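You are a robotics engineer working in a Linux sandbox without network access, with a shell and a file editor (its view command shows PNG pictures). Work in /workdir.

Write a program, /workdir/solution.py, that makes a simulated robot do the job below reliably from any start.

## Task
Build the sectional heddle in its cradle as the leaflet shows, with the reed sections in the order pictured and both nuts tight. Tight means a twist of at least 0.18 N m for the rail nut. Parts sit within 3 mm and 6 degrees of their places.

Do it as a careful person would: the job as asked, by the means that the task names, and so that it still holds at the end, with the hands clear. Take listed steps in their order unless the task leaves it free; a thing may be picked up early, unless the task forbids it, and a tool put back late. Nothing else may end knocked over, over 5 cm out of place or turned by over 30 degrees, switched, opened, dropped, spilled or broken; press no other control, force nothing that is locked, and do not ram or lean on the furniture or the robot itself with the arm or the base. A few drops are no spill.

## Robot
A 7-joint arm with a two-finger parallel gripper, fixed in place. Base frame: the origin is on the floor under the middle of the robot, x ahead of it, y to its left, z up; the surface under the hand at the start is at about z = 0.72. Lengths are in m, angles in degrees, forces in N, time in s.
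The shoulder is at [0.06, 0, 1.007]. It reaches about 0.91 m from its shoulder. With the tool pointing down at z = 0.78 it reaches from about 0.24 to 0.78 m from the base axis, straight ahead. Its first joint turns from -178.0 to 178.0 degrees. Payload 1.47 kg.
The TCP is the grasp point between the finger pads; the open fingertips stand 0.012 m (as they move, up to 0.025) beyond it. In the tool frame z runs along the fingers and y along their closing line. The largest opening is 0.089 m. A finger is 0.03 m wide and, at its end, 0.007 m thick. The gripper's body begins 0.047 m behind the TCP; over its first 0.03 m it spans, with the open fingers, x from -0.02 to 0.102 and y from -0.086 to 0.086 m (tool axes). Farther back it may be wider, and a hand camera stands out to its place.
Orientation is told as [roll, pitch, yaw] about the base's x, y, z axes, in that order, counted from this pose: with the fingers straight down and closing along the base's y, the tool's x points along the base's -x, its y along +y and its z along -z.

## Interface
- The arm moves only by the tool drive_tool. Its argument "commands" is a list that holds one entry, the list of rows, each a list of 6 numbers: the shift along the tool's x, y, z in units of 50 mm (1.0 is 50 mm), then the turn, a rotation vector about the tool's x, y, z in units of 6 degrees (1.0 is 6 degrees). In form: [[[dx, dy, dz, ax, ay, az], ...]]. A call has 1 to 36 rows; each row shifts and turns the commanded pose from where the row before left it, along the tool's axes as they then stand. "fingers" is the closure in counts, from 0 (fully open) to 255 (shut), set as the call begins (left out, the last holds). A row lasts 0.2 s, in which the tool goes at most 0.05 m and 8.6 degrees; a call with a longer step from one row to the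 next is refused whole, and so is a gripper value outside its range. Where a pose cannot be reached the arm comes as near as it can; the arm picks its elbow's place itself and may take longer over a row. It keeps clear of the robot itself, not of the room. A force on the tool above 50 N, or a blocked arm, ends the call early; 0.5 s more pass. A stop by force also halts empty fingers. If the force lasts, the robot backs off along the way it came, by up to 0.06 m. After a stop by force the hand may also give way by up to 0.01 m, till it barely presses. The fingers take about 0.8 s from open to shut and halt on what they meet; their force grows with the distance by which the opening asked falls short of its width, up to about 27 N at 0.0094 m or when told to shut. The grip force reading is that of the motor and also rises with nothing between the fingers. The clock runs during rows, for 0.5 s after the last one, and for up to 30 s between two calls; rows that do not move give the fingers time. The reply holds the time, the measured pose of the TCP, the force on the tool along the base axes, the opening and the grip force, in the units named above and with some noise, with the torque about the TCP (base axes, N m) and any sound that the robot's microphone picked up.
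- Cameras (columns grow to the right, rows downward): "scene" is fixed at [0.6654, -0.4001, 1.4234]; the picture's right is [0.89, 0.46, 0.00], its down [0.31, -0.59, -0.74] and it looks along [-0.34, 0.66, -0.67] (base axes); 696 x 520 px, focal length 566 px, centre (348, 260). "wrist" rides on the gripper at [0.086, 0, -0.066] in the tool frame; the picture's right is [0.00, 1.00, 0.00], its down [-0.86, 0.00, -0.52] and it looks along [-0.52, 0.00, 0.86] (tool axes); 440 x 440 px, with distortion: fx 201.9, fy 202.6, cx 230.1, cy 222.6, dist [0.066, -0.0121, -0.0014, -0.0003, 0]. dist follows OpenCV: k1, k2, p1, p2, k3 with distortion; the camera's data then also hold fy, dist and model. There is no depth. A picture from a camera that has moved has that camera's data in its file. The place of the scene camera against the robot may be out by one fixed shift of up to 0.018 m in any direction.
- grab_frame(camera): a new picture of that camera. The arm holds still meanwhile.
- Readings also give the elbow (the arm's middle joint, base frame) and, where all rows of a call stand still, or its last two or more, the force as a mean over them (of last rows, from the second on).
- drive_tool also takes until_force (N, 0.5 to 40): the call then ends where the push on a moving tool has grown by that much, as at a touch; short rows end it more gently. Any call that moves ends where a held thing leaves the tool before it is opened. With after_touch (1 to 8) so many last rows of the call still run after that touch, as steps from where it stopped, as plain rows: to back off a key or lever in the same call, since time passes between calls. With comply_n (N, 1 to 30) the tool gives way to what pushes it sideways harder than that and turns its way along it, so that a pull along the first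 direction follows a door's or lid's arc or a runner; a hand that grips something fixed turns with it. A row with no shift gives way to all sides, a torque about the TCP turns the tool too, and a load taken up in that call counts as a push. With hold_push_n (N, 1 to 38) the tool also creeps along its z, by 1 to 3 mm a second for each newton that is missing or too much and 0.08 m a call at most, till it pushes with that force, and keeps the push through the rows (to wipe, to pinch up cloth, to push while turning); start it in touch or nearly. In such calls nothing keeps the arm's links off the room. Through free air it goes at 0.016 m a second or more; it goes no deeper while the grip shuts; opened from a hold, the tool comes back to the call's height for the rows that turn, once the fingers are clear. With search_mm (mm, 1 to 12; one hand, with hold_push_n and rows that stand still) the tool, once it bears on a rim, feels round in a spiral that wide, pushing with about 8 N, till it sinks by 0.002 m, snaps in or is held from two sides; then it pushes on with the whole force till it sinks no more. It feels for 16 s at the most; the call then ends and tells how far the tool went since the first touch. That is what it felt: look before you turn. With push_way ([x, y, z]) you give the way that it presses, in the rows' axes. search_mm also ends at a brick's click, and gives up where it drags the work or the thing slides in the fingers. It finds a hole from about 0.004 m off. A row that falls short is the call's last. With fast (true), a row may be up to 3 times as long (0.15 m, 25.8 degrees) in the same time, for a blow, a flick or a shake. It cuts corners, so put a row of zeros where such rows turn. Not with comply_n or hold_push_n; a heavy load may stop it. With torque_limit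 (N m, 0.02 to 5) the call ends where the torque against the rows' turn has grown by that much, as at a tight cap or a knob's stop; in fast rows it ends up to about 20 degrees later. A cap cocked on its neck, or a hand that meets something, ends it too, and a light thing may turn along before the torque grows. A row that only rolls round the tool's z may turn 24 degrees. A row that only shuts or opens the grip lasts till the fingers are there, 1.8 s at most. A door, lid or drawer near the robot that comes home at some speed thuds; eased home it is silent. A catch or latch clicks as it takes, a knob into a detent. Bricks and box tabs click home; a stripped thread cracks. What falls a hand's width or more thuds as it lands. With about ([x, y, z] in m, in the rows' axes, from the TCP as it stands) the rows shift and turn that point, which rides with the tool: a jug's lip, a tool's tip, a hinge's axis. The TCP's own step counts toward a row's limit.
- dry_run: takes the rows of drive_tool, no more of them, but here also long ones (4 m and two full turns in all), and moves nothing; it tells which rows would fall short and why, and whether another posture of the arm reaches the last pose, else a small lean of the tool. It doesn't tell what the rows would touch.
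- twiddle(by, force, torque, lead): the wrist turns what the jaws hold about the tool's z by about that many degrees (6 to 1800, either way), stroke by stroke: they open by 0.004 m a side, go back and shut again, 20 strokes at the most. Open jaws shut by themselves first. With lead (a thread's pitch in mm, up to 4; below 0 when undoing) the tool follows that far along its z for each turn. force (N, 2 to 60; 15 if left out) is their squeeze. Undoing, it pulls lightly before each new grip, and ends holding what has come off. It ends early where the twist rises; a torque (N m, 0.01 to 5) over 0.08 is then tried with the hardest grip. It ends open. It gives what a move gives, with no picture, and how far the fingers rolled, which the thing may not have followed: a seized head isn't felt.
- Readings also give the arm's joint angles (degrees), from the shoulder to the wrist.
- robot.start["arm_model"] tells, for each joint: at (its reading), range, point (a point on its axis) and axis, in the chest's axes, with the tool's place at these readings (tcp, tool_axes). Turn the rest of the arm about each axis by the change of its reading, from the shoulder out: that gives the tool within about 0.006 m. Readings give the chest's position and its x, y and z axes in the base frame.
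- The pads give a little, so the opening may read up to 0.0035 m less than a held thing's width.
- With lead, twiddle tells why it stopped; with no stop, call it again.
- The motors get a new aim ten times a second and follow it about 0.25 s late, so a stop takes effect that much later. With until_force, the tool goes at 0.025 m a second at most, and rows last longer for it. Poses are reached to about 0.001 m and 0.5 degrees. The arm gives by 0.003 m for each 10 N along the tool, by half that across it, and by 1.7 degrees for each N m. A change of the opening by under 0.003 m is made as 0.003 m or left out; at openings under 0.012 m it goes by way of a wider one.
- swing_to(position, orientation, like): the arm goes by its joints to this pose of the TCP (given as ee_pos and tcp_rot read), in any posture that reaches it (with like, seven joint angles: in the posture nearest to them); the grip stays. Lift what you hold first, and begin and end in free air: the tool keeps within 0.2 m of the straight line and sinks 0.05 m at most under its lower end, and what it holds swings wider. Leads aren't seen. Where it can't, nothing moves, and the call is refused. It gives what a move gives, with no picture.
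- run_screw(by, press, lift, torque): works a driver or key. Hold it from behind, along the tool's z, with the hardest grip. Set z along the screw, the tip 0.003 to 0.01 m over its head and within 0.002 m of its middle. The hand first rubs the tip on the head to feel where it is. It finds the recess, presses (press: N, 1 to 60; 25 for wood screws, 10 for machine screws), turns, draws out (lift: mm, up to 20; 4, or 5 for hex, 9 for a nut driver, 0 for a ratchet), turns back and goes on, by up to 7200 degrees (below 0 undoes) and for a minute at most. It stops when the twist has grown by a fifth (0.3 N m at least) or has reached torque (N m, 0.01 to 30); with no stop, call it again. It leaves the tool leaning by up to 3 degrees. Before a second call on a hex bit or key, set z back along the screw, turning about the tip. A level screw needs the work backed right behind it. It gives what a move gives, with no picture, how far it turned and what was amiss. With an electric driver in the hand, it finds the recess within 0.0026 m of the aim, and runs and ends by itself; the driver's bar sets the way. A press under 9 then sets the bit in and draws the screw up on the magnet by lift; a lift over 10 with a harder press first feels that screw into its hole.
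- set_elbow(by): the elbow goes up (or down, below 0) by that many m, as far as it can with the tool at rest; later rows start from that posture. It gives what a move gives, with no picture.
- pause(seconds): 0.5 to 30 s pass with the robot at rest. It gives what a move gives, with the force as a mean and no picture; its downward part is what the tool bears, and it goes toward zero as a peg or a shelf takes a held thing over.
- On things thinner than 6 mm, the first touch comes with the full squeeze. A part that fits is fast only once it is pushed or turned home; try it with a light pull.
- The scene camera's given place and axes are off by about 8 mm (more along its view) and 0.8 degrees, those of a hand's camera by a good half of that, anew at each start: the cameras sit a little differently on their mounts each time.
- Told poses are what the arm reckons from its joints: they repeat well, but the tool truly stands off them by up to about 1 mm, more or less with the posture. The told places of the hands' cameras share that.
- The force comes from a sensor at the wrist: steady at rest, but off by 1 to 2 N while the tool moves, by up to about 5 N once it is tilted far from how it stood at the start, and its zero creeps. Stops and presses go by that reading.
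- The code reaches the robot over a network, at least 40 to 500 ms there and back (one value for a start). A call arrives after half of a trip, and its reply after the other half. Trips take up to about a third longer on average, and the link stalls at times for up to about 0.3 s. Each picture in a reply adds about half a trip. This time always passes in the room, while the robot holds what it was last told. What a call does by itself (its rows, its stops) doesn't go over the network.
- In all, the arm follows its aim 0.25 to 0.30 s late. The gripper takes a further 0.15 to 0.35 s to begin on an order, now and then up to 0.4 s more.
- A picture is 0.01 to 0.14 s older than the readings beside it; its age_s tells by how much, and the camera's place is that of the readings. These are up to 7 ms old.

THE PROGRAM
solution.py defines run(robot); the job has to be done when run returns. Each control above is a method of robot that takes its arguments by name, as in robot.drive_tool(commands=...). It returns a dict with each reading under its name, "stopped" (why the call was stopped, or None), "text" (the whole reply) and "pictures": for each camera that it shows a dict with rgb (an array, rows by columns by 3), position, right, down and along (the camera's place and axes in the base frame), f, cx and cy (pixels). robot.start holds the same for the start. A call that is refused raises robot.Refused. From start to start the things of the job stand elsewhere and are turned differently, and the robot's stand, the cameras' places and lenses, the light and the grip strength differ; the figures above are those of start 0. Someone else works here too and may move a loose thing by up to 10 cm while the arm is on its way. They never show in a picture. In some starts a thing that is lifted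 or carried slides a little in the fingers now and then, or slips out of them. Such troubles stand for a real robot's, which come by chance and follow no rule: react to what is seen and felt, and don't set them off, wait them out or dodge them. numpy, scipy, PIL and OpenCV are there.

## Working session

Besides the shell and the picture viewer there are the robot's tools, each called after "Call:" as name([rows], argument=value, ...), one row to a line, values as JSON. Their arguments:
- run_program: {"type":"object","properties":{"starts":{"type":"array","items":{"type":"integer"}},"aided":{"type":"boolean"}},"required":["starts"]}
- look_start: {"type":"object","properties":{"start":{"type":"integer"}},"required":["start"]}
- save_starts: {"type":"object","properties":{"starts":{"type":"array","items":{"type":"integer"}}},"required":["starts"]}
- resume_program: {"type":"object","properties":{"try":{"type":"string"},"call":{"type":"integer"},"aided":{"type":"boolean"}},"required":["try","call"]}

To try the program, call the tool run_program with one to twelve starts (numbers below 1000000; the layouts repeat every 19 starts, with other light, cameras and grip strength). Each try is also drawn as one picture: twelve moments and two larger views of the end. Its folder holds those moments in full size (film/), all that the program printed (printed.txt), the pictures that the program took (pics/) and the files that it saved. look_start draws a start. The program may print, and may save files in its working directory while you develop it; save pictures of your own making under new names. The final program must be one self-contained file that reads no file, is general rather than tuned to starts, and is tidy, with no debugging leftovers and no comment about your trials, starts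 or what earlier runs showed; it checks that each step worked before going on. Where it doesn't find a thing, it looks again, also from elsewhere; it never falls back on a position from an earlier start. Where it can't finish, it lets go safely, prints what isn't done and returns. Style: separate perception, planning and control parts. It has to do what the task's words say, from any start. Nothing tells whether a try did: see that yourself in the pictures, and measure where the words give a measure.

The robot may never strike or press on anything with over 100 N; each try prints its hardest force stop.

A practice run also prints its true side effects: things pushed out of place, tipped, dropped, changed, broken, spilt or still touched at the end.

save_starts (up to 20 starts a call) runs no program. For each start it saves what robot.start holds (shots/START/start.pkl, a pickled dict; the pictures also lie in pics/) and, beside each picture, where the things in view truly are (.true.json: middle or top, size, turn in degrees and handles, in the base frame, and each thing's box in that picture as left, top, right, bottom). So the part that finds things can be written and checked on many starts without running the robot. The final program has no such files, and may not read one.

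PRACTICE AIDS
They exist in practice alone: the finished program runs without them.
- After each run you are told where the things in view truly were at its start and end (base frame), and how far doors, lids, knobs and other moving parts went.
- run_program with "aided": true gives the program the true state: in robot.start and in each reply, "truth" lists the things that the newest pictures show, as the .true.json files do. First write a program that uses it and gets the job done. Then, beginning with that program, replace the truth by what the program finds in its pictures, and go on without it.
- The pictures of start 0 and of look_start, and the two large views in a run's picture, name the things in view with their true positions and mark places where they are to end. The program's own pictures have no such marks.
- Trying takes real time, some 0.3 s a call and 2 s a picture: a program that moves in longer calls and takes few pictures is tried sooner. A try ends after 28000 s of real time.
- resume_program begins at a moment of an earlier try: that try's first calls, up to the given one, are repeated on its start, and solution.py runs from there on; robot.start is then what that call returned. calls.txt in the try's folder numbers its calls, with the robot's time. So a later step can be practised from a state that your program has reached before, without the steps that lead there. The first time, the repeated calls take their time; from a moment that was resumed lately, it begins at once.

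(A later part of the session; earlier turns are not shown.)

```bash
cd /workdir && cat src/d_scene.py
```

```text
# ======================================================================================
# Perception: finding and following the things on the table
# ======================================================================================

TABLE_HEIGHT = 0.72
ON_TABLE = spreads(3, 3, 0.7, 0.1, 0.1, 3)
AT_KNOWN_HEIGHT = spreads(3, 3, 0.05, 0.05, 0.05, 3)
NEARLY_KNOWN = spreads(1, 1, 0.02, 0.02, 0.02, 0.4)
IN_FINGERS = spreads(0.3, 1, 0.05, 0.8, 0.15, 0.15)
ON_THREAD = spreads(1, 1, 3, 0.3, 0.3, 0.1)
SEATED = spreads(1, 1, 0.3, 1, 0.5, 0.5)
BORNE_OUT, SURE = 0.42, 0.65
STOCK = {CRADLE: ("cradle", 1), STUDDED_RAIL: ("studded rail", 1), GROOVED_RAIL: ("grooved rail", 1),
         REED: ("reed", 8), RACK: ("rack", 2), POST: ("post", 2), NUT: ("nut", 2)}
LEAFLET_ORDER = ("blue", "white", "yellow", "yellow", "white", "blue")
SPARE = "red reed"
REED_NAMES = ("blue reed", "white reed", "yellow reed", SPARE)
TINTS = {**dict(zip(REED_NAMES, [(6, -48), (3, 13), (9, 70), (74, 55)])),
         "post": (29, 48), "nut": (14, 70), "studded rail": (14, 43), "grooved rail": (13, 48)}
U = spreads(1, 1, 1, 1, 1, 1)  # DEV


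def colours_at(views, points, parts=(), own=None):
    """The Lab colours of these points (base frame) in all views that show them."""
    colours = [np.zeros((0, 3))]
    for view in views:
        pixels = view.project(points)
        colours.append(sample(view.lab, pixels[None])[0][view.inside(pixels) & ~view.hidden(points, parts, own)])
    return np.vstack(colours)


def tint_of(part, views, parts):
    """None if too little is in sight. Glare washes a reed out, so its most vivid spots count."""
    spots = part.shape.core(80)
    if part.shape is REED:
        xs, ys = np.linspace(-16, 16, 7) * MM, span(REED_THICKNESS / 2)
        spots = (block(xs, ys, np.array([19.5, 90, 95]) * MM) + block(xs, [0], [REED_HEIGHT])
                 + block(span(REED_WIDTH / 2), [0], np.array([89, 92, 95]) * MM))
    found = tints(colours_at(views, moved(part.pose, spots), [part] * (part.shape is REED) + parts, part))
    if len(found) < 6:
        return None
    vividness = norm(found - TINTS["white reed"], axis=1)
    return np.median(found[vividness >= np.quantile(vividness, 0.6 * (part.shape is REED))], axis=0)


def attitudes_of(shape):
    """The ways in which a part may lie, up to a flip. A rail is only ever carried along the cradle."""
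    if shape in RAILS:
        return [frame(axes) for axes in Rotation.from_euler("ZYX", block(
            np.arange(-30, 31, 1.5), np.arange(-7.5, 8, 1.5), np.arange(-105, 106, 7.5)), degrees=True).as_matrix()]
    spins = [turn("y", np.pi / 2) @ turn("z", k * 18 * DEG) for k in range(1 if shape.is_round else 10)]
    return [way @ spin for way in dome(15 * DEG if shape is NUT else 6 * DEG) for spin in spins]


def put_down(shape, pose, table, axis):
    """The nearest pose in which the part rests on the table with this axis of its own plumb."""
    local = inv(table) @ pose
    up = local[:3, axis] * np.sign(local[2, axis])
    righted = twist(np.r_[0, 0, 0, unit(np.cross(up, (0, 0, 1))) * np.arccos(min(up[2], 1))]) @ frame(local[:3, :3])
    across = moved(local, shape.middle) - moved(righted, shape.middle)
    return table @ shift(*across[:2], -moved(righted, shape.cloud)[:, 2].min()) @ righted


def rested(part, table, tolerance=3 * MM):
    """The pose of a part that was found in free attitude: turned about its own axis, as far as that changes
    nothing, so that it lies on its +x or -y side, and flat on the table where it nearly is."""
    pose, shape = part.pose, part.shape
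    if shape is POST and pose[2, 2] < 0:
        pose = pose @ shape.flip
    if shape.is_round:
        pose = pose @ turn("z", np.arctan2(-pose[2, 1], -pose[2, 0]))
    elif shape in (REED, STUDDED_RAIL) and pose[2, 0] > pose[2, 1]:
        pose = pose @ turn("z", np.pi)
    flat = put_down(shape, pose, table, np.abs(pose[2, :3]).argmax())
    if norm(moved(flat, shape.cloud) - moved(pose, shape.cloud), axis=1).max() < tolerance:
        return flat
    return shift(z=max(0, -moved(inv(table) @ pose, shape.cloud)[:, 2].min())) @ pose


def looks_like_cradle(pose, views):
    """The cradle is a slate-blue strip with wood on both sides."""
    xs = np.linspace(-0.12, 0.12, 25)
    strips = [tints(colours_at(views, moved(pose, np.c_[xs, y + 0 * xs, 0 * xs])))[:, 1] for y in (0, 0.047, -0.047)]
    if min(map(len, strips)) < 4:
        return False
    middle, *sides = map(np.median, strips)
    return middle < 20 and min(sides) > middle + 12 and max(sides) > middle + 22


def facing_robot(pose):
    """The pose or its half turn, whichever has its y axis away from the robot."""
    return pose if pose[:2, 1] @ pose[:2, 3] > 0 else pose @ turn("z", np.pi)


def spot_cradle(view):
    """The cradle's rough pose, or None."""
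    table = TableMap([view], shift(0.2, 0, TABLE_HEIGHT), (0.65, 0.85), cell=3 * MM)
    for pose in table.search(CRADLE, count=25):
        if looks_like_cradle(pose, [view]):
            return facing_robot(pose)
    return None


def overlaps(part, other):
    """Whether a part's top edges lie in or on another part, other than round a stud."""
    if part.shape is other.shape and norm(part.centre - other.centre) < 7 * MM:
        return True
    top = moved(inv(other.pose) @ part.pose, part.shape.points[part.shape.telling])
    solids = other.shape.solids[:-2] if other.shape is STUDDED_RAIL else other.shape.solids
    return any((solid.clearance(top) < 0.9 * MM).mean() > 0.05 for solid in solids)


def clearances(part, other, points):
    """How far these points of a part keep from another part."""
    points = moved(inv(other.pose) @ part.pose, points)
    return np.min([solid.clearance(points) for solid in other.shape.solids], axis=0)


def pierces(part, other):
    """Whether a part reaches into another by more than errors explain; a reed's tenon may be in a slot."""
    points = part.shape.cloud[part.shape.cloud[:, 2] >= TENON * (part.shape is REED)]
    return (clearances(part, other, points) < -2.5 * MM).mean() > 0.06


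def seats_in(cradle, rail=None, top_rail=None):
    """The heddle's seats in the leaflet's order. Where a rail is not yet in place, its seat stands in for it."""
    bottom = Seat("studded rail", STUDDED_RAIL, cradle, shift(z=CRADLE_FLOOR), CRADLE_WALL)
    rail, height = rail or bottom, STUDDED_HEIGHT + POST_HEIGHT
    reeds = [Seat(f"{colour} reed", REED, rail, shift(x, 0, STUDDED_HEIGHT - TENON), TENON)
             for colour, x in zip(LEAFLET_ORDER, POCKET_XS)]
    posts = [Seat("post", POST, rail, shift(x, 0, STUDDED_HEIGHT), STUD_TOP - STUDDED_HEIGHT) for x in span(STUD_X)]
    top = Seat("grooved rail", GROOVED_RAIL, rail, shift(z=height), STUD_TOP - height)
    nuts = [Seat("nut", NUT, top_rail or top, shift(x, 0, GROOVED_HEIGHT), top.guided - GROOVED_HEIGHT)
            for x in span(STUD_X)]
    return [bottom, *reeds[::-1], *posts, top, *nuts]


class Bench:
    """What is known of the things on the table."""

    def __init__(self, origin):
        self.origin, self.parts = origin, []

    def shaped(self, shape):
        return [part for part in self.parts if part.shape is shape]

    def others(self, part):
        return [other for other in self.parts if other is not part]

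    def occupant(self, seat):
        return next((part for part in self.parts if seat.takes(part)), None)

    def seats(self):
        bases = self.shaped(CRADLE)
        for shape in RAILS:
            if bases:
                rail = self.occupant(next(seat for seat in seats_in(*bases) if seat.shape is shape))
                if rail and rail.pose[:3, 0] @ self.origin[:3, 0] < 0:
                    rail.pose = rail.pose @ turn("z", np.pi)
                bases.append(rail)
        return seats_in(*bases) if bases else []

    def loose(self, name=None):
        """The things, or those of this name, that are not part of the heddle yet."""
        fitted = [self.occupant(seat) for seat in self.seats()]
        return [part for part in self.parts if part not in fitted and part.shape in STOCK and name in (None, part.name)]

    def missing(self):
        """The names of the things that the job needs and that were not found."""
        needed = ["cradle", "leaflet", "rack", "rack"] + [seat.name for seat in seats_in(None)]
        return list((collections.Counter(needed) - collections.Counter(part.name for part in self.parts)).elements())

    def slots(self):
        return [Seat("reed", REED, rack, shift(0, y, SLOT_FLOOR), TENON) for rack in self.shaped(RACK) for y in SLOT_YS]

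    def tint_for(self, name):
        """The tint that such a part has in this light, judged by the rails, posts and nuts found so far."""
        casts = [part.tint - TINTS[part.name] for part in self.parts if part.name in TINTS and part.shape is not REED]
        return TINTS[name] + np.median(casts or [np.zeros(2)], axis=0)

    def admit(self, trials, views, least=BORNE_OUT):
        """Adds those of the trial parts that the views truly show, the surest first."""
        for share, part in sorted(((support(part, views, self.parts), part) for part in trials), key=lambda x: -x[0]):
            if share < least or not self.lacks(part.shape):
                break
            part.tint = tint_of(part, views, self.parts)
            if part.tint is None or any(overlaps(part, other) for other in self.parts):
                continue
            doubtful = share < SURE and part.name in (*REED_NAMES, "post", "nut")
            if not doubtful or likeness(part.tint, self.tint_for(part.name)) > 0.1:
                part.share = share  # DEV
                self.parts.append(part)
        self.name_reeds()

    def possible(self, trials):
        return [part for part in trials if not any(pierces(part, other) for other in self.parts)]

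    def upright_trials(self, shape, poses, views):
        """Parts fitted to the views from the proposed poses; a nut may also be upside down."""
        trials = [Part(STOCK[shape][0], shape, pose) for pose in poses]
        trials += [Part("nut", NUT, pose @ NUT.flip) for pose in poses if shape is NUT]
        trials = [part for part in trials if not any(overlaps(part, other) for other in self.parts)]
        for part in trials:
            fit({part: ON_TABLE}, views, self.parts, reaches=(2.5, 1.5, 1))
            if not part.standing:
                part.pose = rested(part, self.origin)
        return trials

    def name_reeds(self):
        """The kit has two reeds of each colour, which settles the doubtful ones."""
        reeds, names = self.shaped(REED), 2 * REED_NAMES
        misfits = [norm(reed.tint - TINTS[name]) ** 2 for reed in reeds for name in names]
        for i, k in zip(*linear_sum_assignment(np.reshape(misfits, (len(reeds), len(names))))):
            reeds[i].name = names[k]

    def lacks(self, shape):
        return len(self.shaped(shape)) < STOCK[shape][1]

    def search(self, shapes, views):
        """Looks all over the table for upright parts of these shapes. Small ones must show clearly."""
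        table = TableMap(views, self.origin, (0.58, 0.32))
        for shape in filter(self.lacks, shapes):
            poses = table.search(shape, SLOT_FLOOR * (shape is REED), 4 + 2 * STOCK[shape][1] + 8 * shape.is_round)
            least = SURE if shape in (REED, POST, NUT) else BORNE_OUT
            self.admit(self.possible(self.upright_trials(shape, poses, views)), views, least)
        self.refine(views)

    def search_fallen(self, views):
        """Looks for the parts that are still lacking, in any attitude."""
        shapes = {seat.name: seat.shape for seat in seats_in(None) if seat.name in self.missing()}
        space = shapes and SpaceMap(views, self.origin, self.parts, {name: self.tint_for(name) for name in shapes})
        for name, shape in shapes.items():
            poses = space.search(shape, name, attitudes_of(shape))
            trials = [Part(name, shape, pose) for pose in poses]
            trials += [Part(name, shape, pose @ shape.flip) for pose in poses if shape in (REED, NUT, GROOVED_RAIL)]
            for part in trials:
                shake(part, views, self.parts)
                propped = any(clearances(part, other, shape.cloud).min() < 2.5 * MM for other in self.parts)
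                part.pose = rested(part, self.origin, 3 * MM if propped else 6 * MM)
                fit({part: AT_KNOWN_HEIGHT}, views, self.parts, reaches=(2, 1.5, 1))
            self.admit(self.possible(trials), views)

    def search_seats(self, views, least):
        """Looks for the parts that are lacking in the heddle itself."""
        for seat in self.seats():
            if self.lacks(seat.shape) and not self.occupant(seat) and seat.base in self.parts:
                heights = np.arange(0, seat.guided, 2 * MM) if seat.shape is NUT else [0.0]
                trials = self.upright_trials(seat.shape, [seat.pose @ shift(z=z) for z in heights], views)
                for part in trials:
                    part.name = seat.name
                self.admit(trials, views, least)

    def take_stock(self, views, least=BORNE_OUT):
        """Drops the things that are no longer where they were, and finds those that are lacking. Loose rails
        are always found anew, since a shift along their length hardly shows; a spare reed that does not show
        is still kept clear of. A part that shows nowhere else need only reach the least support in its seat."""
        matches = match_features(views)
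        if not self.parts:
            calibrate(views[0].camera, matches)
        gone = [part for part in self.loose()
                if part.shape in RAILS or not self.confirm(part, views, AT_KNOWN_HEIGHT)]
        self.parts = [part for part in self.parts if part not in gone]
        self.search([CRADLE], views)
        for cradle in self.shaped(CRADLE):
            self.origin = cradle.pose = facing_robot(cradle.pose)
        self.search_seats(views, BORNE_OUT)
        self.search(RAILS, views)
        if not self.shaped(LEAFLET):
            self.place_leaflet(triangulate(matches))
        self.search([REED, RACK, POST, NUT], views)
        self.admit(self.upright_trials(REED, [slot.pose for slot in self.slots()], views), views)
        if self.shaped(CRADLE):
            self.search_fallen(views)
        if least < BORNE_OUT:
            self.search_seats(views, least)
        self.parts += [part for part in gone if part.name == SPARE][:2 - len(self.loose(SPARE))]

    def refine(self, views):
        """While the cradle is empty and no part has fallen, all things and the hand's camera are fitted together."""
        if not any(map(self.occupant, self.seats())) and all(part.standing for part in self.parts):
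            leeway = {part: ON_TABLE for part in self.loose()}
            fit({**leeway, views[0].camera: CAMERA_LEEWAY / 3}, views, self.parts)

    def place_leaflet(self, points):
        """The leaflet leans behind the cradle; its print tells how far behind."""
        for part in self.parts:
            local = moved(inv(part.pose), points)
            points = points[np.min([solid.clearance(local) for solid in part.shape.solids], axis=0) > 10 * MM]
        x, y, z = moved(inv(self.origin), points).T
        feet = (y - z * np.tan(LEAFLET_LEAN))[(np.abs(x) < 0.3) & (z > 15 * MM)]
        feet = feet[(feet > 0.06) & (feet < 0.3)]
        if len(feet) > 4:
            foot = feet[(np.abs(feet[:, None] - feet) < 4 * MM).sum(1).argmax()]
            foot = np.median(feet[np.abs(feet - foot) < 5 * MM])
            print("leaflet", foot, (np.abs(feet - foot) < 5 * MM).sum(), len(feet))  # DEV
            self.parts.append(Part("leaflet", LEAFLET, self.origin @ shift(y=foot)))

    def match(self, part, views, leeway, least=BORNE_OUT):
        """The part's pose as the views show it, or None if it is not about where it is thought to be."""
        pose, others = None, self.others(part)
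        for reaches in (3, 2, 1.5, 1, 1, 0.8), (7, 5, 3.5, 2.5, 1.5, 1, 1, 0.8):
            trial = Part(part.name, part.shape, part.pose)
            fit({trial: leeway}, views, others, reaches)
            share = support(trial, views, others)
            print("   confirm" if leeway is not SEATED else "   shows", part.name, round(share, 2), untwist(inv(part.pose) @ trial.pose) / U, "wide" * (reaches[0] > 3)) if share or reaches[0] == 3 else None  # DEV
            if share >= least:
                pose, least = trial.pose, share + 0.15
            if share >= SURE:
                break
        return pose

    def shows(self, part, views):
        return self.match(part, views, SEATED) is not None

    def bears_out(self, seat, views):
        """Whether a seat of the finished heddle holds its part. A reed there shows few edges, but its colour."""
        part = self.occupant(seat)
        if seat.shape is not REED:
            return self.shows(part, views)
        tint = tint_of(part, views, self.parts)
        return (tint is not None and min(REED_NAMES, key=lambda name: norm(tint - TINTS[name])) == seat.name
                and self.match(part, views, SEATED, BORNE_OUT / 2) is not None)

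    def confirm(self, part, views, leeway):
        """Tells whether the part is about where it is thought to be. If so, updates it and all that it carries."""
        pose = self.match(part, views, leeway)
        if pose is not None:
            correction, carried = pose @ inv(part.pose), [part]
            for seat in self.seats():
                if seat.base in carried and self.occupant(seat):
                    carried.append(self.occupant(seat))
            for thing in carried:
                thing.pose = correction @ thing.pose
        return pose is not None


class Hold:
    """Follows a held part, which can slide and swivel between the pads.

    A grid of slides (swivel times lever, tool x, tool z) is scored in each picture. Near the last
    slide the scores add up over the pictures, so that edges of the background lose out; a slide elsewhere
    is believed only if it fits much better."""

    STEP = 0.75 * MM

    def __init__(self, part, grip, tool):
        offset = untwist(inv(tool) @ part.pose @ grip.tool) * (1, 0, 1, 0, 1, 0)
        self.part, self.grip, self.gripped = part, grip, twist(offset) @ inv(grip.tool)
        part.pose, part.held = self.gripped, True
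        self.lever = np.clip(norm(moved(self.gripped, part.shape.points) - grip.pads, axis=1).max(), 30 * MM, 100 * MM)
        self.slides = np.moveaxis(np.mgrid[-20:21, -14:15, -4:25], 0, -1) * self.STEP
        self.belief, self.evidence, self.counted = self.around(np.zeros(3)), 1.0, np.eye(4)

    def around(self, slide):
        doubt = (((self.slides - slide) / (1 * MM, 1 * MM, 0.1 * MM)) ** 2).sum(-1)
        return np.where(doubt < 7, -0.015 * doubt, -np.inf)

    def best(self, scores):
        return self.slides[np.unravel_index(scores.argmax(), scores.shape)]

    def pose_after(self, swivel, x, z):
        pads = shift(*self.grip.pads)
        return shift(x, 0, z) @ pads @ turn("y", swivel / self.lever) @ inv(pads) @ self.gripped

    def scores(self, view, parts):
        """How well each slide of the grid puts the part's outline on the picture's edges."""
        outline = Outline(self.part, view, parts)
        if outline.weights.sum() < 10:
            return np.zeros(self.belief.shape)
        in_plane = outline.slopes()[0][:, :3] @ self.part.pose[[0, 2], :3].T
        weights = outline.weights * np.minimum(norm(in_plane, axis=1) * MM, 1) ** 2
        chosen = draw_by(weights, 100)
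        normals, to_camera = outline.drawn()[1][chosen], inv(view.pose) @ view.tool
        shifts = self.slides[0, ..., 1:].reshape(-1, 1, 2) @ to_camera[:3, [0, 2]].T
        scores = []
        for swivel in self.slides[:, 0, 0, 0]:
            points = moved(to_camera @ self.pose_after(swivel, 0, 0), outline.points[chosen])
            scores.append(view.edge_match(view.pixels((points + shifts).astype(np.float32)), normals).mean(1))
        self.evidence = max(self.evidence, weights.sum())
        return np.reshape(scores, self.belief.shape) * weights.sum() / self.evidence

    def update(self, view, parts):
        scores = self.scores(view, parts)
        ways = (self.slides - self.best(self.belief)) / MM
        rivals = scores - 0.07 - norm(ways * (0.012, 0.02, 0.004), axis=-1)
        gain = rivals.max() - scores[np.isfinite(self.belief)].max()  # DEV
        if rivals.max() > scores[np.isfinite(self.belief)].max():
            self.belief = self.around(self.best(rivals)) + scores
        elif distance(view.tool, self.counted) > 10 * MM:
            self.belief, self.counted = self.belief + scores, view.tool
        self.part.pose = self.pose_after(*self.best(self.belief))
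        fit({self.part: IN_FINGERS}, [view], parts, reaches=(3, 1.5, 1, 0.8))
        print("   hold", self.best(self.belief) / MM, "SLID" if gain > 0 else "", np.round([gain, scores.ravel()[self.belief.argmax()], support(self.part, [view], parts)], 2), untwist(inv(self.pose_after(*self.best(self.belief))) @ self.part.pose) / U)  # DEV
```

```bash
cd /workdir && sed -n 1,300p src/e_plan.py
```

```text
# ======================================================================================
# Planning
# ======================================================================================

CRUISE_HEIGHT = 1.08


class Kinematics:
    """The arm's joints, for telling which poses it reaches with its elbow up."""

    def __init__(self, start):
        model = start["arm_model"]
        chest = frame(np.array(start["chest axes"]).T, start["chest position"])
        self.zero, self.limits = np.array(model["at"]) * DEG, np.array(model["range"]) * DEG
        self.points = moved(chest, model["point"])
        self.axes = unit(np.array(model["axis"]) @ chest[:3, :3].T)
        self.tool = chest @ frame(Rotation.from_matrix(np.array(model["tool_axes"]).T).as_matrix(), model["tcp"])
        self.shoulder = self.points[0]

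    def forward(self, joints):
        pose, axes, points = np.eye(4), [], []
        for axis, point, angle in zip(self.axes, self.points, joints - self.zero):
            axes.append(pose[:3, :3] @ axis)
            points.append(moved(pose, point))
            spin = cv2.Rodrigues(axis * angle)[0]
            pose = pose @ frame(spin, point - spin @ point)
        pose = pose @ self.tool
        return pose, np.c_[np.cross(axes, pose[:3, 3] - np.array(points)), axes].T

    def solve(self, pose):
        """Joint angles for the pose, or None if it is out of reach."""
        out = pose[:2, 3] - self.shoulder[:2]
        bearing = np.arctan2(out[1], out[0])
        joints = np.array([bearing, 20 * DEG, 0, 100 * DEG, 0, 60 * DEG, wrap(bearing - heading(pose))])
        used = [0, 1, 3, 4, 5, 6]
        for _ in range(30):
            now, jacobian = self.forward(joints)
            miss = np.r_[pose[:3, 3] - now[:3, 3], cv2.Rodrigues(pose[:3, :3] @ now[:3, :3].T)[0].ravel()]
            if norm(miss) < 5e-4:
                return wrap(joints)
            jacobian = jacobian[:, used]
            step = np.linalg.solve(jacobian.T @ jacobian + 1e-4 * np.eye(6), jacobian.T @ miss)
            joints[used] += step / max(1, np.abs(step).max() / 0.4)
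        return None

    def reaches(self, pose, least_bend=40 * DEG):
        joints = self.solve(pose)
        return (joints is not None and joints[3] > least_bend and joints[5] > 12 * DEG
                and (np.minimum(joints - self.limits[:, 0], self.limits[:, 1] - joints) > 15 * DEG).all())

    def spin(self, start, end):
        """How far the hand turns about the vertical on the way from one set of joint angles to another."""
        yaws = np.unwrap([attitude(self.forward(joints)[0])[2] for joints in np.linspace(start, end, 9)])
        return yaws[-1] - yaws[0]

    def drawn_in(self, pose):
        """The pose, shifted toward the robot as far as is needed to reach it."""
        inward = unit(self.shoulder[:2] - pose[:2, 3])
        for step in np.arange(0, 0.25, 0.01):
            nearer = shift(*(inward * step)) @ pose
            joints = self.solve(nearer)
            if joints is not None and joints[3] > 38 * DEG:
                return nearer
        return pose


def hand_pose(place, yaw=0.0, tilt=0.0):
    """The tool pointing down at a place. At yaw 0 its camera is on the place's -x side; a tilt raises the camera."""
    return place @ turn("z", yaw) @ TOOL_DOWN @ turn("y", tilt)


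def slant(tool):
    return np.pi - lean(tool)


def attitude(tool):
    """How the hand is turned: its tilt from plumb as a level rotation vector, then its yaw."""
    _, _, z, w = Rotation.from_matrix((tool @ inv(TOOL_DOWN))[:3, :3]).as_quat()
    yaw = wrap(2 * np.arctan2(z, w))
    return np.r_[untwist(tool @ inv(turn("z", yaw) @ TOOL_DOWN))[3:5], yaw]


def bearing_of(pose):
    return np.arctan2(pose[1, 3], pose[0, 3])


def lookout_pose(bearing):
    """A high view on one side of the robot."""
    return hand_pose(turn("z", bearing) @ shift(0.42, 0, CRUISE_HEIGHT), -90 * DEG)


def survey_poses(cradle, variant):
    """Views along the table from both ends, varied enough to calibrate the hand's camera."""
    cradle = cradle @ shift(0.025 * np.sin(2.4 * variant), 0.02 * (np.cos(2.4 * variant) - 1))
    stations = [(-0.31, -0.04, 0.20, 0, 15), (-0.17, 0.02, 0.18, 0, -18), (-0.06, 0.06, 0.23, 0, 22),
                (0.06, 0.06, 0.23, 0, 22), (0.05, -0.09, 0.18, 0, 15), (0.22, 0.0, 0.19, 0, 0),
                (0.26, -0.04, 0.21, -90, 0), (0.31, -0.04, 0.20, 180, 15), (0.17, 0.02, 0.18, 180, -18),
                (-0.02, -0.08, 0.18, 180, 20), (-0.22, 0.0, 0.19, 180, 0), (-0.22, -0.04, 0.21, -90, 0)]
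    return [hand_pose(cradle @ shift(x, y, z), yaw * DEG, tilt * DEG) for x, y, z, yaw, tilt in stations]


def inspection_poses(cradle):
    """Slanting views of the heddle's front."""
    return [hand_pose(cradle @ shift(-side * 0.08, -0.09, 0.18), (90 - side * 55) * DEG, -10 * DEG) for side in (-1, 1)]


def turning(start, end, spin):
    """The change of the hand's attitude, with the yaw going the way round that is nearest to the spin."""
    change = attitude(end) - attitude(start)
    return np.r_[change[:2], spin + wrap(change[2] - spin)]


def poses_along(start, end, shares, spin=0.0):
    """The hand's poses at these shares of the straight way."""
    attitudes = attitude(start) + np.outer(shares, turning(start, end, spin))
    origins = start[:3, 3] + np.outer(shares, (end - start)[:3, 3])
    return [twist(np.r_[origin, x, y, 0]) @ turn("z", yaw) @ TOOL_DOWN for origin, (x, y, yaw) in zip(origins, attitudes)]


def row_shares(start, end, step, spin):
    """The share of the way that is done after each row, eased at both ends."""
    *tilt, yaw = turning(start, end, spin)
    length = max(distance(start, end) / step, (norm(tilt) + abs(yaw)) / (8 * DEG))
    speeds = np.r_[0.25, 0.6, np.ones(int(np.ceil(length)) - 1), 0.6, 0.25] if length > 0.5 else np.ones(1)
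    return np.cumsum(speeds) / speeds.sum()


def line(start, end, step, spin=0.0):
    return poses_along(start, end, row_shares(start, end, step, spin), spin)


class Terrain:
    """How high the things stand over each spot of the table, in the table's own axes."""

    CELL, HALF = 1.5 * MM, np.array([0.7, 0.45])

    def __init__(self, origin, parts):
        self.to_table, self.grown = inv(origin), {}
        self.heights = np.full((2 * self.HALF[::-1] / self.CELL).astype(int), -1, np.float32)
        for part in parts:
            for solid in part.shape.solids:
                self._add(self.to_table @ part.pose, solid)

    def _add(self, pose, solid):
        corners, planes = moved(pose, solid.corners), solid.planes @ inv(pose)
        cells = self.cells(corners)
        mask = np.zeros(np.ptp(cells, axis=0)[::-1] + 1, np.uint8)
        cells = np.argwhere(cv2.fillConvexPoly(mask, cv2.convexHull(cells - cells.min(0)), 1))[:, ::-1] + cells.min(0)
        roofs = planes[planes[:, 2] > 0.15]
        tops = (-((cells * self.CELL - self.HALF) @ roofs[:, :2].T + roofs[:, 3]) / roofs[:, 2]).min(1)
        np.maximum.at(self.heights, (cells[:, 1], cells[:, 0]), np.minimum(tops, corners[:, 2].max()))

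    def cells(self, points):
        cells = ((points[:, :2] + self.HALF) / self.CELL).round()
        return np.clip(cells, 0, np.array(self.heights.shape[::-1]) - 1).astype(np.int32)

    def height(self, points):
        """How far the lowest of the points is above the table."""
        return moved(self.to_table, points)[:, 2].min()

    def overlap(self, points, margin):
        """How far the points have to rise to keep the margin from all things."""
        if margin not in self.grown:
            size = 2 * round(margin / self.CELL) + 1
            self.grown[margin] = cv2.dilate(self.heights, cv2.getStructuringElement(cv2.MORPH_ELLIPSE, (size, size)))
        points = moved(self.to_table, points)
        columns, rows = self.cells(points).T
        return (self.grown[margin][rows, columns] + margin - points[:, 2]).max()

    def room(self, points):
        """The margin that the points keep to the sides, in coarse steps; half of it will do from above."""
        for margin in np.array([14, 8, 4, 2]) * MM * (self.height(points) > 0.3 * MM):
            if margin and self.overlap(points, margin) < margin / 2 + 0.5 * MM:
                return margin
        return 0.0

    def route(self, start, end, step, spin, cloud):
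        """Rows that rise from the start, cross over all things and finish at or above the end."""
        shares = np.r_[0, row_shares(start, end, step, spin)]
        fine = np.interp(np.arange(3 * len(shares) - 2) / 3, np.arange(len(shares)), shares)
        needs = []
        for pose in poses_along(start, end, fine, spin):
            points = moved(pose, cloud)
            needs.append(pose[2, 3] + max(0, self.overlap(points, 14 * MM), 20 * MM - self.height(points)))
        rows = np.arange(len(shares))
        needs = (np.array(needs) - np.maximum(np.abs(rows[:, None] - np.arange(len(fine)) / 3) - 0.7, 0) * step).max(1)
        heights = np.minimum(np.maximum.accumulate(needs), np.maximum.accumulate(needs[::-1])[::-1])
        poses = [shift(z=z - pose[2, 3]) @ pose for z, pose in zip(heights, poses_along(start, end, shares, spin))]
        return line(start, poses[0], step) + poses[1:]


class Grip:
    """A way to hold a part: the tool's pose in the part's frame, and how much the choice is disliked.

    The hand comes down the place's z axis, tilted; the place lies between the pads, this deep from their tips."""

    most_roll = 36 * DEG

    def __init__(self, place, width, depth, tilt, cost=0.0, aside=0.0, slack=14 * MM):
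        self.pads = np.array([aside, 0, fingertip(width) - depth])
        self.tool = hand_pose(place, 0, tilt) @ shift(*-self.pads)
        self.width, self.opening, self.tilt, self.cost = width, round(min(width + slack, FULL_OPENING), 3), tilt, cost

    @property
    def cloud(self):
        return hand_cloud(self.opening, self.width)

    def clears(self, shape):
        """Whether only the pads touch the part."""
        points = moved(inv(self.tool), shape.cloud)
        return all(solid.clearance(points).min() > 2 * MM for solid in [*HAND_BODY, HAND_CAMERA, *finger_solids(self.opening)])


def top_grip(x, z, width, depth, yaw, tilt=0.0, cost=0.0):
    return Grip(shift(z=z) @ turn("z", yaw) @ shift(x), width, depth, tilt, cost + abs(tilt) / (5 * DEG) + (tilt < 0))


@functools.lru_cache(maxsize=None)
def grips_for(shape):
    """Grips from the part's top, the cheapest first."""
    ends, around = (0, np.pi), np.arange(24) * 15 * DEG
    tilts = np.array([0, 8, 14, -10, 20, 26, 32, -20]) * DEG
    if shape is REED:
        grips = [top_grip(0, 93 * MM, REED_THICKNESS, 11 * MM, yaw, tilt) for yaw in ends for tilt in tilts]
    elif shape is STUDDED_RAIL:
        grips = [top_grip(x * MM, z * MM, RAIL_WIDTH, depth * MM, yaw, 0, abs(x) / 10 + cost)
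                 for yaw in ends for x in (0, -20, 20, -40, 40, -60, 60) for z, depth, cost in ((16, 10, 0), (20, 6, 8))]
    elif shape is GROOVED_RAIL:
        grips = [top_grip(-x * MM, z * MM, RAIL_WIDTH, depth * MM, yaw, 0, cost + more)
                 for yaw in ends for x, cost in ((62, 0), (80, 2), (30, 4), (0, 4))
                 for z, depth, more in ((12, 8, 0), (17, 5, 8))]
    elif shape is POST:
        grips = [top_grip(0, 64 * MM, 2 * POST_RADIUS, 12 * MM, yaw, tilt) for yaw in around for tilt in tilts]
    else:
        ways = [(0, tilt) for tilt in tilts] + list(itertools.product((-8, 8), tilts[:4]))
        grips = [top_grip(x * MM, 7.5 * MM + FINGER_WIDTH / 2 * np.sin(abs(tilt)), 2 * NUT_RADIUS, 5.5 * MM, yaw, tilt, abs(x) / 3)
                 for yaw in around for x, tilt in ways]
    return sorted(grips, key=lambda grip: grip.cost)


STRAIGHT_NUT_GRIPS = [grip for grip in grips_for(NUT) if not grip.cost]
ON_SIDE = turn("y", -np.pi / 2)
ON_FACE = turn("z", -np.pi / 2) @ ON_SIDE
END_TO_END = ON_SIDE @ turn("z", np.pi / 2)


def low_grips(place, width, reach, cost=0.0):
    """Grips on a lying part, for which the fingertips' lowest corner goes this far under the place."""
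    grips, half = [], FINGER_WIDTH / 2
    for yaw, tilt, slack in block((0, np.pi), np.array([-32, -20, -10, 0, 12, 24, 36, 45, 52, 58]) * DEG, (14 * MM, 6 * MM)):
        aside = reach * np.sin(tilt) - half * np.clip(tilt / (35 * DEG), -1, 1)
        depth = (reach - half * abs(np.sin(tilt)) - aside * np.sin(tilt)) / np.cos(tilt)
        grips.append(Grip(place @ turn("z", yaw), width, depth, tilt, cost + 2 * (slack < 10 * MM), aside, slack))
    return grips


@functools.lru_cache(maxsize=None)
def fallen_grips_for(shape):
    """Grips on a part that has fallen over, the cheapest first. The table's columns: where along the part,
    how it lies, the width, the reach (all in millimetres) and the cost."""
    rolls = [(turn("z", angle * DEG) @ ON_SIDE, abs(angle) / 8) for angle in (0, -16, 16, -32, 32)]
    table = {REED: [(93, ON_FACE, 44, 2.5, 0), (54, ON_FACE, 42, 2.5, 2), (19, ON_FACE, 44, 2.5, 3),
                    (93, ON_SIDE, 8, 0, 0), (54, ON_SIDE, 4, 0, 2), (15, ON_SIDE, 8, 0, 3)],
             POST: [(z, lying, 18, 7 - cost, cost + (z == 39)) for z in (14, 39, 64) for lying, cost in rolls]
             + [(39, END_TO_END, 78, 7, 3)],
             NUT: [(7.5, ON_SIDE, 26, 9, 2), (6, END_TO_END, 12, 6, 3)]
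             + [(7.5, turn("z", k * 30 * DEG) @ turn("x", np.pi), 26, 3, 0) for k in range(6)]}
    grips = [grip for z, lying, width, reach, cost in table.get(shape, [])
             for grip in low_grips(shift(z=z * MM) @ lying, width * MM, reach * MM, cost)]
    if shape is NUT:
        grips += [Grip(shift(z=7.5 * MM) @ ON_SIDE @ turn("z", yaw), 2 * NUT_RADIUS, depth * MM, tilt * DEG, aside=aside * MM)
                  for yaw in (0, np.pi) for tilt, depth, aside in ((-32, 4.5, 0), (36, 3.5, 0), (45, 3, -1.5), (54, 3, -3))]
    return sorted((grip for grip in grips if grip.clears(shape)), key=lambda grip: grip.cost)


PRESSES = sorted((Grip(turn("z", k * np.pi / 4), 0, 0, tilt * DEG, abs(tilt) / 10, -np.sign(tilt) * FINGER_WIDTH / 2, 0)
                  for k in range(8) for tilt in (0, 15, -15, 30, 45)), key=lambda press: press.cost)


def way_in(tool):
    """The direction from which open fingers come: from as nearly above as their pads allow."""
    return unit(np.eye(3)[2] - tool[2, 1] * tool[:3, 1])


class Plan:
    """How a part gets to its seat: the grip, its turn on the seat and the side from which it comes down."""

    def __init__(self, part, grip, seat, turned, aside):
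        self.part, self.grip, self.seat, self.turned, self.aside = part, grip, seat, turned, aside

    def tool_at(self, offset=np.eye(4)):
        """The tool's pose that puts the held part at this offset from its seat."""
        return self.seat.pose @ offset @ self.turned @ inv(self.part.pose)

    def offset_at(self, tool):
        return inv(self.seat.pose) @ tool @ self.part.pose @ inv(self.turned)


class Drag:
    """How shut fingertips that press on a part take it along: their pose on the part, and their way."""
```

```bash
cd /workdir && sed -n 300,560p src/e_plan.py
```

```text
    """How shut fingertips that press on a part take it along: their pose on the part, and their way."""

    def __init__(self, part, tool, way):
        self.part, self.tool, self.way = part, tool, way
        self.opening, self.cloud = 0.0, hand_cloud(0.0)


class Fork:
    """How open fingers that lean along the toppled studded rail stand it up: they keep a spot of a stud
    between them while the rail rolls on its edge. Their poses are in the rail's frame."""

    opening, depth, edge, most_roll = 20 * MM, 22 * MM, shift(0, -11 * MM, 2 * MM), 55 * DEG

    def __init__(self, part, spot, forward, along, flip):
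        roll = np.arctan2(part.pose[2, 1], part.pose[2, 2])
        way, self.part, self.tools = -(turn("x", -roll - forward) @ turn("y", along))[:3, 2], part, []
        for angle in np.linspace(0, roll, 13):
            pose = self.edge @ turn("x", -angle) @ inv(self.edge)
            across = flip * unit(np.cross(way, pose[:3, 2]))
            tool = frame(np.c_[np.cross(across, way), across, way], moved(pose, spot))
            self.tools.append(tool @ shift(z=self.depth - fingertip(self.opening)))
        self.tools.append(pose @ shift(0, -45 * MM, 2 * MM) @ inv(pose) @ self.tools[-1])
        self.tool, self.cloud, self.cost = self.tools[0], hand_cloud(self.opening), -spot[2] / (20 * MM) - abs(along) / (3 * DEG)


def alike(a, b):
    difference = untwist(inv(a) @ b)
    return norm(difference[:3]) < 6 * MM and norm(difference[3:]) < 18 * DEG


def on_table(points):
    """Whether points in the cradle's frame lie over the stretch of the table that may be used."""
    return np.abs(points[:, 0]).max() < 0.44 and points[:, 1].min() > -0.16


def gap_between(a, b):
    return cKDTree(moved(a.pose, a.shape.cloud[::5])).query(moved(b.pose, b.shape.cloud[::5]))[0].min()


def summit(shape, pose):
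    """The spot on top of a lying part, over its middle."""
    points = moved(pose, shape.cloud)
    over = points[norm((points - moved(pose, shape.middle))[:, :2], axis=1) < 5 * MM]
    return shift(*moved(pose, shape.middle)[:2], over[:, 2].max())


class Planner:
    """Chooses grips that are clear of all things and within reach, both where a part is and where it goes."""

    def __init__(self, kinematics, bench):
        self.kinematics, self.bench, self.failed_poses = kinematics, bench, []

    def terrain(self, without=None):
        return Terrain(self.bench.origin, [part for part in self.bench.others(without) if not part.held])

    def final_terrain(self, without):
        """The table as it will be when only the nuts are left to fit."""
        seats = [seat for seat in self.bench.seats() if seat.shape is not NUT]
        staying = [part for part in self.bench.others(without) if part.name not in {seat.name for seat in seats}]
        return Terrain(self.bench.origin, staying + seats)

    def strain(self, tool, grip, terrain, rise):
        """How awkward it is to bring the hand to this pose from a little higher; infinite if it cannot be done."""
        roll = np.arcsin(min(abs(tool[2, 1]), 1))
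        if slant(tool) > 62 * DEG or roll > grip.most_roll or abs(moved(terrain.to_table @ tool, [0, 0, -0.3])[0]) > 0.56:
            return np.inf
        points = moved(tool, grip.cloud)
        room = terrain.room(points)
        if room and roll > 3 * DEG:
            room = min(room, *[terrain.room(points + way_in(tool) * back) for back in (10 * MM, 35 * MM)])
        if not (room and self.kinematics.reaches(tool) and self.kinematics.reaches(shift(z=rise) @ tool, 30 * DEG)):
            return np.inf
        return 12 * MM / room + (slant(tool) / (30 * DEG)) ** 2

    def usable(self, grips, pose, terrain):
        """Those of the grips that can be taken on a part at this pose, with their costs."""
        for grip in grips:
            strain = self.strain(pose @ grip.tool, grip, terrain, 45 * MM)
            if strain < np.inf and not any(alike(pose @ grip.tool, failed) for failed in self.failed_poses):
                yield grip, grip.cost + strain

    def aside(self, seat):
        """A reed comes down a little away from its neighbour, and the grooved rail where it hides nothing."""
        if seat.shape is REED:
            xs = [moved(inv(seat.pose), reed.pose[:3, 3]) for reed in self.bench.shaped(REED) if not reed.held]
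            return shift(x=-4 * MM * sum(np.sign(x[0]) for x in xs if 30 * MM < norm(x) < 60 * MM))
        return shift(y=-50 * MM * (seat.shape is GROOVED_RAIL))

    def turns(self, seat, grip):
        """The part's possible turns on the seat, with their costs. The camera should look along the heddle."""
        if seat.shape.is_round:
            x, y = grip.tool[:2, 1].round(6) + 0.0
            flips = [np.eye(4)] + [POST.flip] * (seat.shape is POST and grip not in grips_for(POST))
            return [(flip @ turn("z", k * np.pi / 4 + np.arctan2(x, y)), 2 * (k % 4 > 0)) for k in range(8) for flip in flips]
        return [(turned, 3 * (seat.shape is REED and (turned @ grip.tool)[0, 0] > 0))
                for turned in (np.eye(4), turn("z", np.pi))]

    def out_of_sight(self, seat, tool, part):
        """Whether other things hide the seat from the hand's camera."""
        mouth, eye = moved(seat.pose, [[0, 0, seat.guided + 5 * MM]]), (tool @ CAMERA_ON_TOOL)[:3, 3]
        return any(solid.hides(moved(inv(other.pose), mouth), moved(inv(other.pose), eye), 0)[0]
                   for other in self.bench.others(part) for solid in other.shape.solids)

    def choose(self, part, grips, seats, hand):
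        """The best plan for bringing the part to one of the seats, or None."""
        terrain, best, least = self.terrain(part), None, np.inf
        for grip, cost in self.usable(grips, part.pose, terrain):
            if grip.cost + 2 > least:
                break
            tool = part.pose @ grip.tool
            for seat in seats:
                for turned, dislike in self.turns(seat, grip):
                    there = seat.reached @ turned @ grip.tool
                    total = cost + dislike + np.abs(wrap(np.diff([heading(x) for x in (hand, tool, there)]))).sum() / np.pi
                    total += distance(tool, there) / 0.2 * (len(seats) > 1)
                    if total + 0.8 < least and abs(there[2, 1]) < 0.05:
                        total += self.strain(there, grip, terrain, seat.guided + 20 * MM)
                        total += 15 * (len(seats) > 1 and self.out_of_sight(seat, there, part))
                        if total < least:
                            best, least = Plan(part, grip, seat, turned, self.aside(seat)), total
        return best

    def fitting(self, part, seat, hand):
        """A plan that brings the part to its place in the heddle, or None."""
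        grips = grips_for(part.shape)
        if part.shape is NUT:
            grips = STRAIGHT_NUT_GRIPS if part.standing else grips + fallen_grips_for(NUT)
        return self.choose(part, sorted(grips, key=lambda grip: grip.cost), [seat], hand)

    def awkward(self, nut):
        """Whether a standing nut could not be gripped straight when its turn comes."""
        return nut.standing and not any(self.usable(STRAIGHT_NUT_GRIPS, nut.pose, self.final_terrain(nut)))

    def clearings(self, part, rests, margin, drop=0.0):
        """Seats on free spots of the table for a part that rests in one of these ways, the nearest first."""
        cradle, terrain, seats = self.bench.shaped(CRADLE)[0], self.terrain(part), []
        for rest in rests:
            points = moved(rest, part.shape.cloud)
            rest = shift(*-moved(rest, part.shape.middle)[:2], drop - points[:, 2].min()) @ rest
            points = moved(rest, part.shape.cloud)
            for x, y in itertools.product(np.arange(-0.39, 0.4, 0.03), np.arange(-0.145, 0.11, 0.015)):
                if on_table(points + (x, y, 0)) and terrain.overlap(moved(cradle.pose, points + (x, y, 0)), margin) < 0:
                    seats.append(Seat(part.name, part.shape, cradle, shift(x, y) @ rest))
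        return sorted(seats, key=lambda seat: distance(seat.pose, part.pose))

    def free_slots(self, part):
        terrain = self.terrain(part)
        return [slot for slot in self.bench.slots() if terrain.overlap(moved(slot.pose, [[0, 0, 20 * MM]]), 4 * MM) < 0]

    def stands(self, part):
        """Free spots of the table where the part can stand till it is gripped from its top."""
        rests = [turn("z", k * np.pi / 4) for k in range(4 if part.shape is REED else 1)]
        terrain = self.final_terrain(part) if part.shape in (NUT, GROOVED_RAIL) else self.terrain(part)
        grips = [grip for grip in grips_for(part.shape) if not grip.cost]
        seats = self.clearings(part, rests, 24 * MM)
        return [seat for seat in seats[::1 + len(seats) // 50]
                if any(self.usable(grips[::1 + len(grips) // 9], seat.pose, terrain))]

    def relocation(self, part, hand, clear_of=None):
        """A plan that brings a standing part to a better spot, well away from another if that is given; or None."""
        seats = [seat for seat in self.stands(part) if not clear_of or gap_between(seat, clear_of) > gap_between(part, clear_of) + 30 * MM]
        return self.choose(part, grips_for(part.shape), seats, hand)

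    def laying(self, part, usable, holders, hand):
        """A plan that lays a part down so that it can be brought to one of the holders next, or None."""
        terrain = self.terrain(part)
        good = [grip for grip in fallen_grips_for(part.shape) if grip.cost < 2 and any(
            self.strain(seat.reached @ turned @ grip.tool, grip, terrain, seat.guided + 20 * MM) < 8
            for seat in holders for turned, _ in self.turns(seat, grip) if abs((turned @ grip.tool)[2, 1]) < 0.05)]
        rests = [turn("z", k * np.pi / 4) @ inv(ON_FACE if part.shape is REED else ON_SIDE) for k in range(8)]
        drop = 8 * MM * (part.shape is NUT and part.pose[2, 2] < -0.7)
        for seat in self.clearings(part, rests, 16 * MM, drop) if good else []:
            if any(cost < 8 for _, cost in self.usable(good, shift(z=-drop) @ seat.pose, terrain)):
                plan = self.choose(part, usable, [seat], hand)
                if plan:
                    return plan
        return None

    def righting(self, part, seat, hand):
        """A plan that stands a fallen part up, or else lays it down where that can be done next; or None."""
        usable = [grip for grip, _ in self.usable(fallen_grips_for(part.shape), part.pose, self.terrain(part))]
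        if not usable:
            return None
        if part.shape is NUT:
            return self.laying(part, usable, [seat], hand)
        for holders in [self.free_slots] * (part.shape is REED) + [self.stands]:
            seats = holders(part)
            plan = self.choose(part, usable, seats, hand) or self.laying(part, usable, seats[:12], hand)
            if plan:
                return plan
        return None

    def slides(self, part, flat, terrain):
        """The shifts over the table that take a part, without climbing anything, to where it lies flat."""
        propped, landed = moved(part.pose, part.shape.cloud), moved(flat, part.shape.cloud)
        limit = max(terrain.overlap(propped, 0), 0) + 1.5 * MM
        for angle in np.arange(16) * np.pi / 8:
            for length in np.arange(1, 25) * 5 * MM:
                way = self.bench.origin[:3, :2] @ (length * np.cos(angle), length * np.sin(angle))
                if not on_table(moved(terrain.to_table, landed + way)):
                    break
                if terrain.overlap(landed + way, 0) < 0:
                    yield way
                elif terrain.overlap(propped + way, 0) > limit:
                    break

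    def dragging(self, part):
        """A drag that takes a hemmed-in part to where the fingers have room, or None."""
        shape, terrain = part.shape, self.terrain(part)
        flat = put_down(shape, part.pose, self.bench.origin, np.abs(part.pose[2, :2 if shape in (REED, POST) else 3]).argmax())
        grips = [grip for grip in grips_for(shape) + fallen_grips_for(shape)
                 if grip.cost <= 2 and (flat @ grip.tool)[2, 2] < -0.95 and not grip.tilt]
        rooms = [(max([terrain.room(moved(shift(*way) @ flat @ grip.tool, grip.cloud)) for grip in grips[:12]], default=0), way)
                 for way in self.slides(part, flat, terrain)]
        for _, way in sorted((x for x in rooms if x[0] > 3 * MM), key=lambda x: 12 * MM / x[0] + norm(x[1]) / (25 * MM)):
            start, end = summit(shape, part.pose), shift(*way) @ summit(shape, flat)
            for press in PRESSES:
                tools = [spot @ frame(self.bench.origin[:3, :3]) @ press.tool for spot in np.linspace(start, end, 3)]
                if all(self.strain(tool, press, terrain, 45 * MM) < np.inf for tool in tools):
                    return Drag(part, inv(part.pose) @ tools[0], way)
        return None

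    def tipping(self, rail):
        """A fork that stands the toppled studded rail up, or None."""
        terrain = self.terrain(rail)
        forks = [Fork(rail, (x, 0, z * MM), forward * DEG, along * DEG, flip)
                 for x, z, forward, along, flip in itertools.product(span(STUD_X), (70, 80, 90), (0, 12, 24), (-50, -40, 40, 50), (-1, 1))]
        ways = [(cost + max(self.strain(rail.pose @ tool, fork, terrain, 0) for tool in fork.tools[1::3]), fork)
                for fork, cost in self.usable(forks, rail.pose, terrain)]
        cost, fork = min(ways, key=lambda way: way[0], default=(np.inf, None))
        return fork if cost < np.inf else None

    def making_room(self, part, hand):
        """A plan that takes a loose neighbour away from the part, or None."""
        movable = [other for other in self.bench.loose() if other is not part and other.standing and other.shape in (NUT, GROOVED_RAIL)]
        for other in sorted(movable, key=lambda other: gap_between(part, other)):
            plan = gap_between(part, other) < 50 * MM and self.relocation(other, hand, part)
            if plan:
                return plan
        return None

    def next_step(self, part, seat, hand):
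        """What to do next to get the part to its seat: a plan, a drag, a fork, or None."""
        if part.shape is STUDDED_RAIL and lean(part.pose) > 30 * DEG:
            return self.tipping(part)
        plan = self.fitting(part, seat, hand) or (not part.standing and self.righting(part, seat, hand))
        if plan:
            return plan
        grips = grips_for(part.shape) + fallen_grips_for(part.shape)
        hemmed_in = not any(self.usable(grips, part.pose, self.terrain(part)))
        drag = not (part.standing and part.shape in (REED, POST)) and self.dragging(part)
        return (hemmed_in and drag) or self.making_room(part, hand) or (not part.standing and drag)
```

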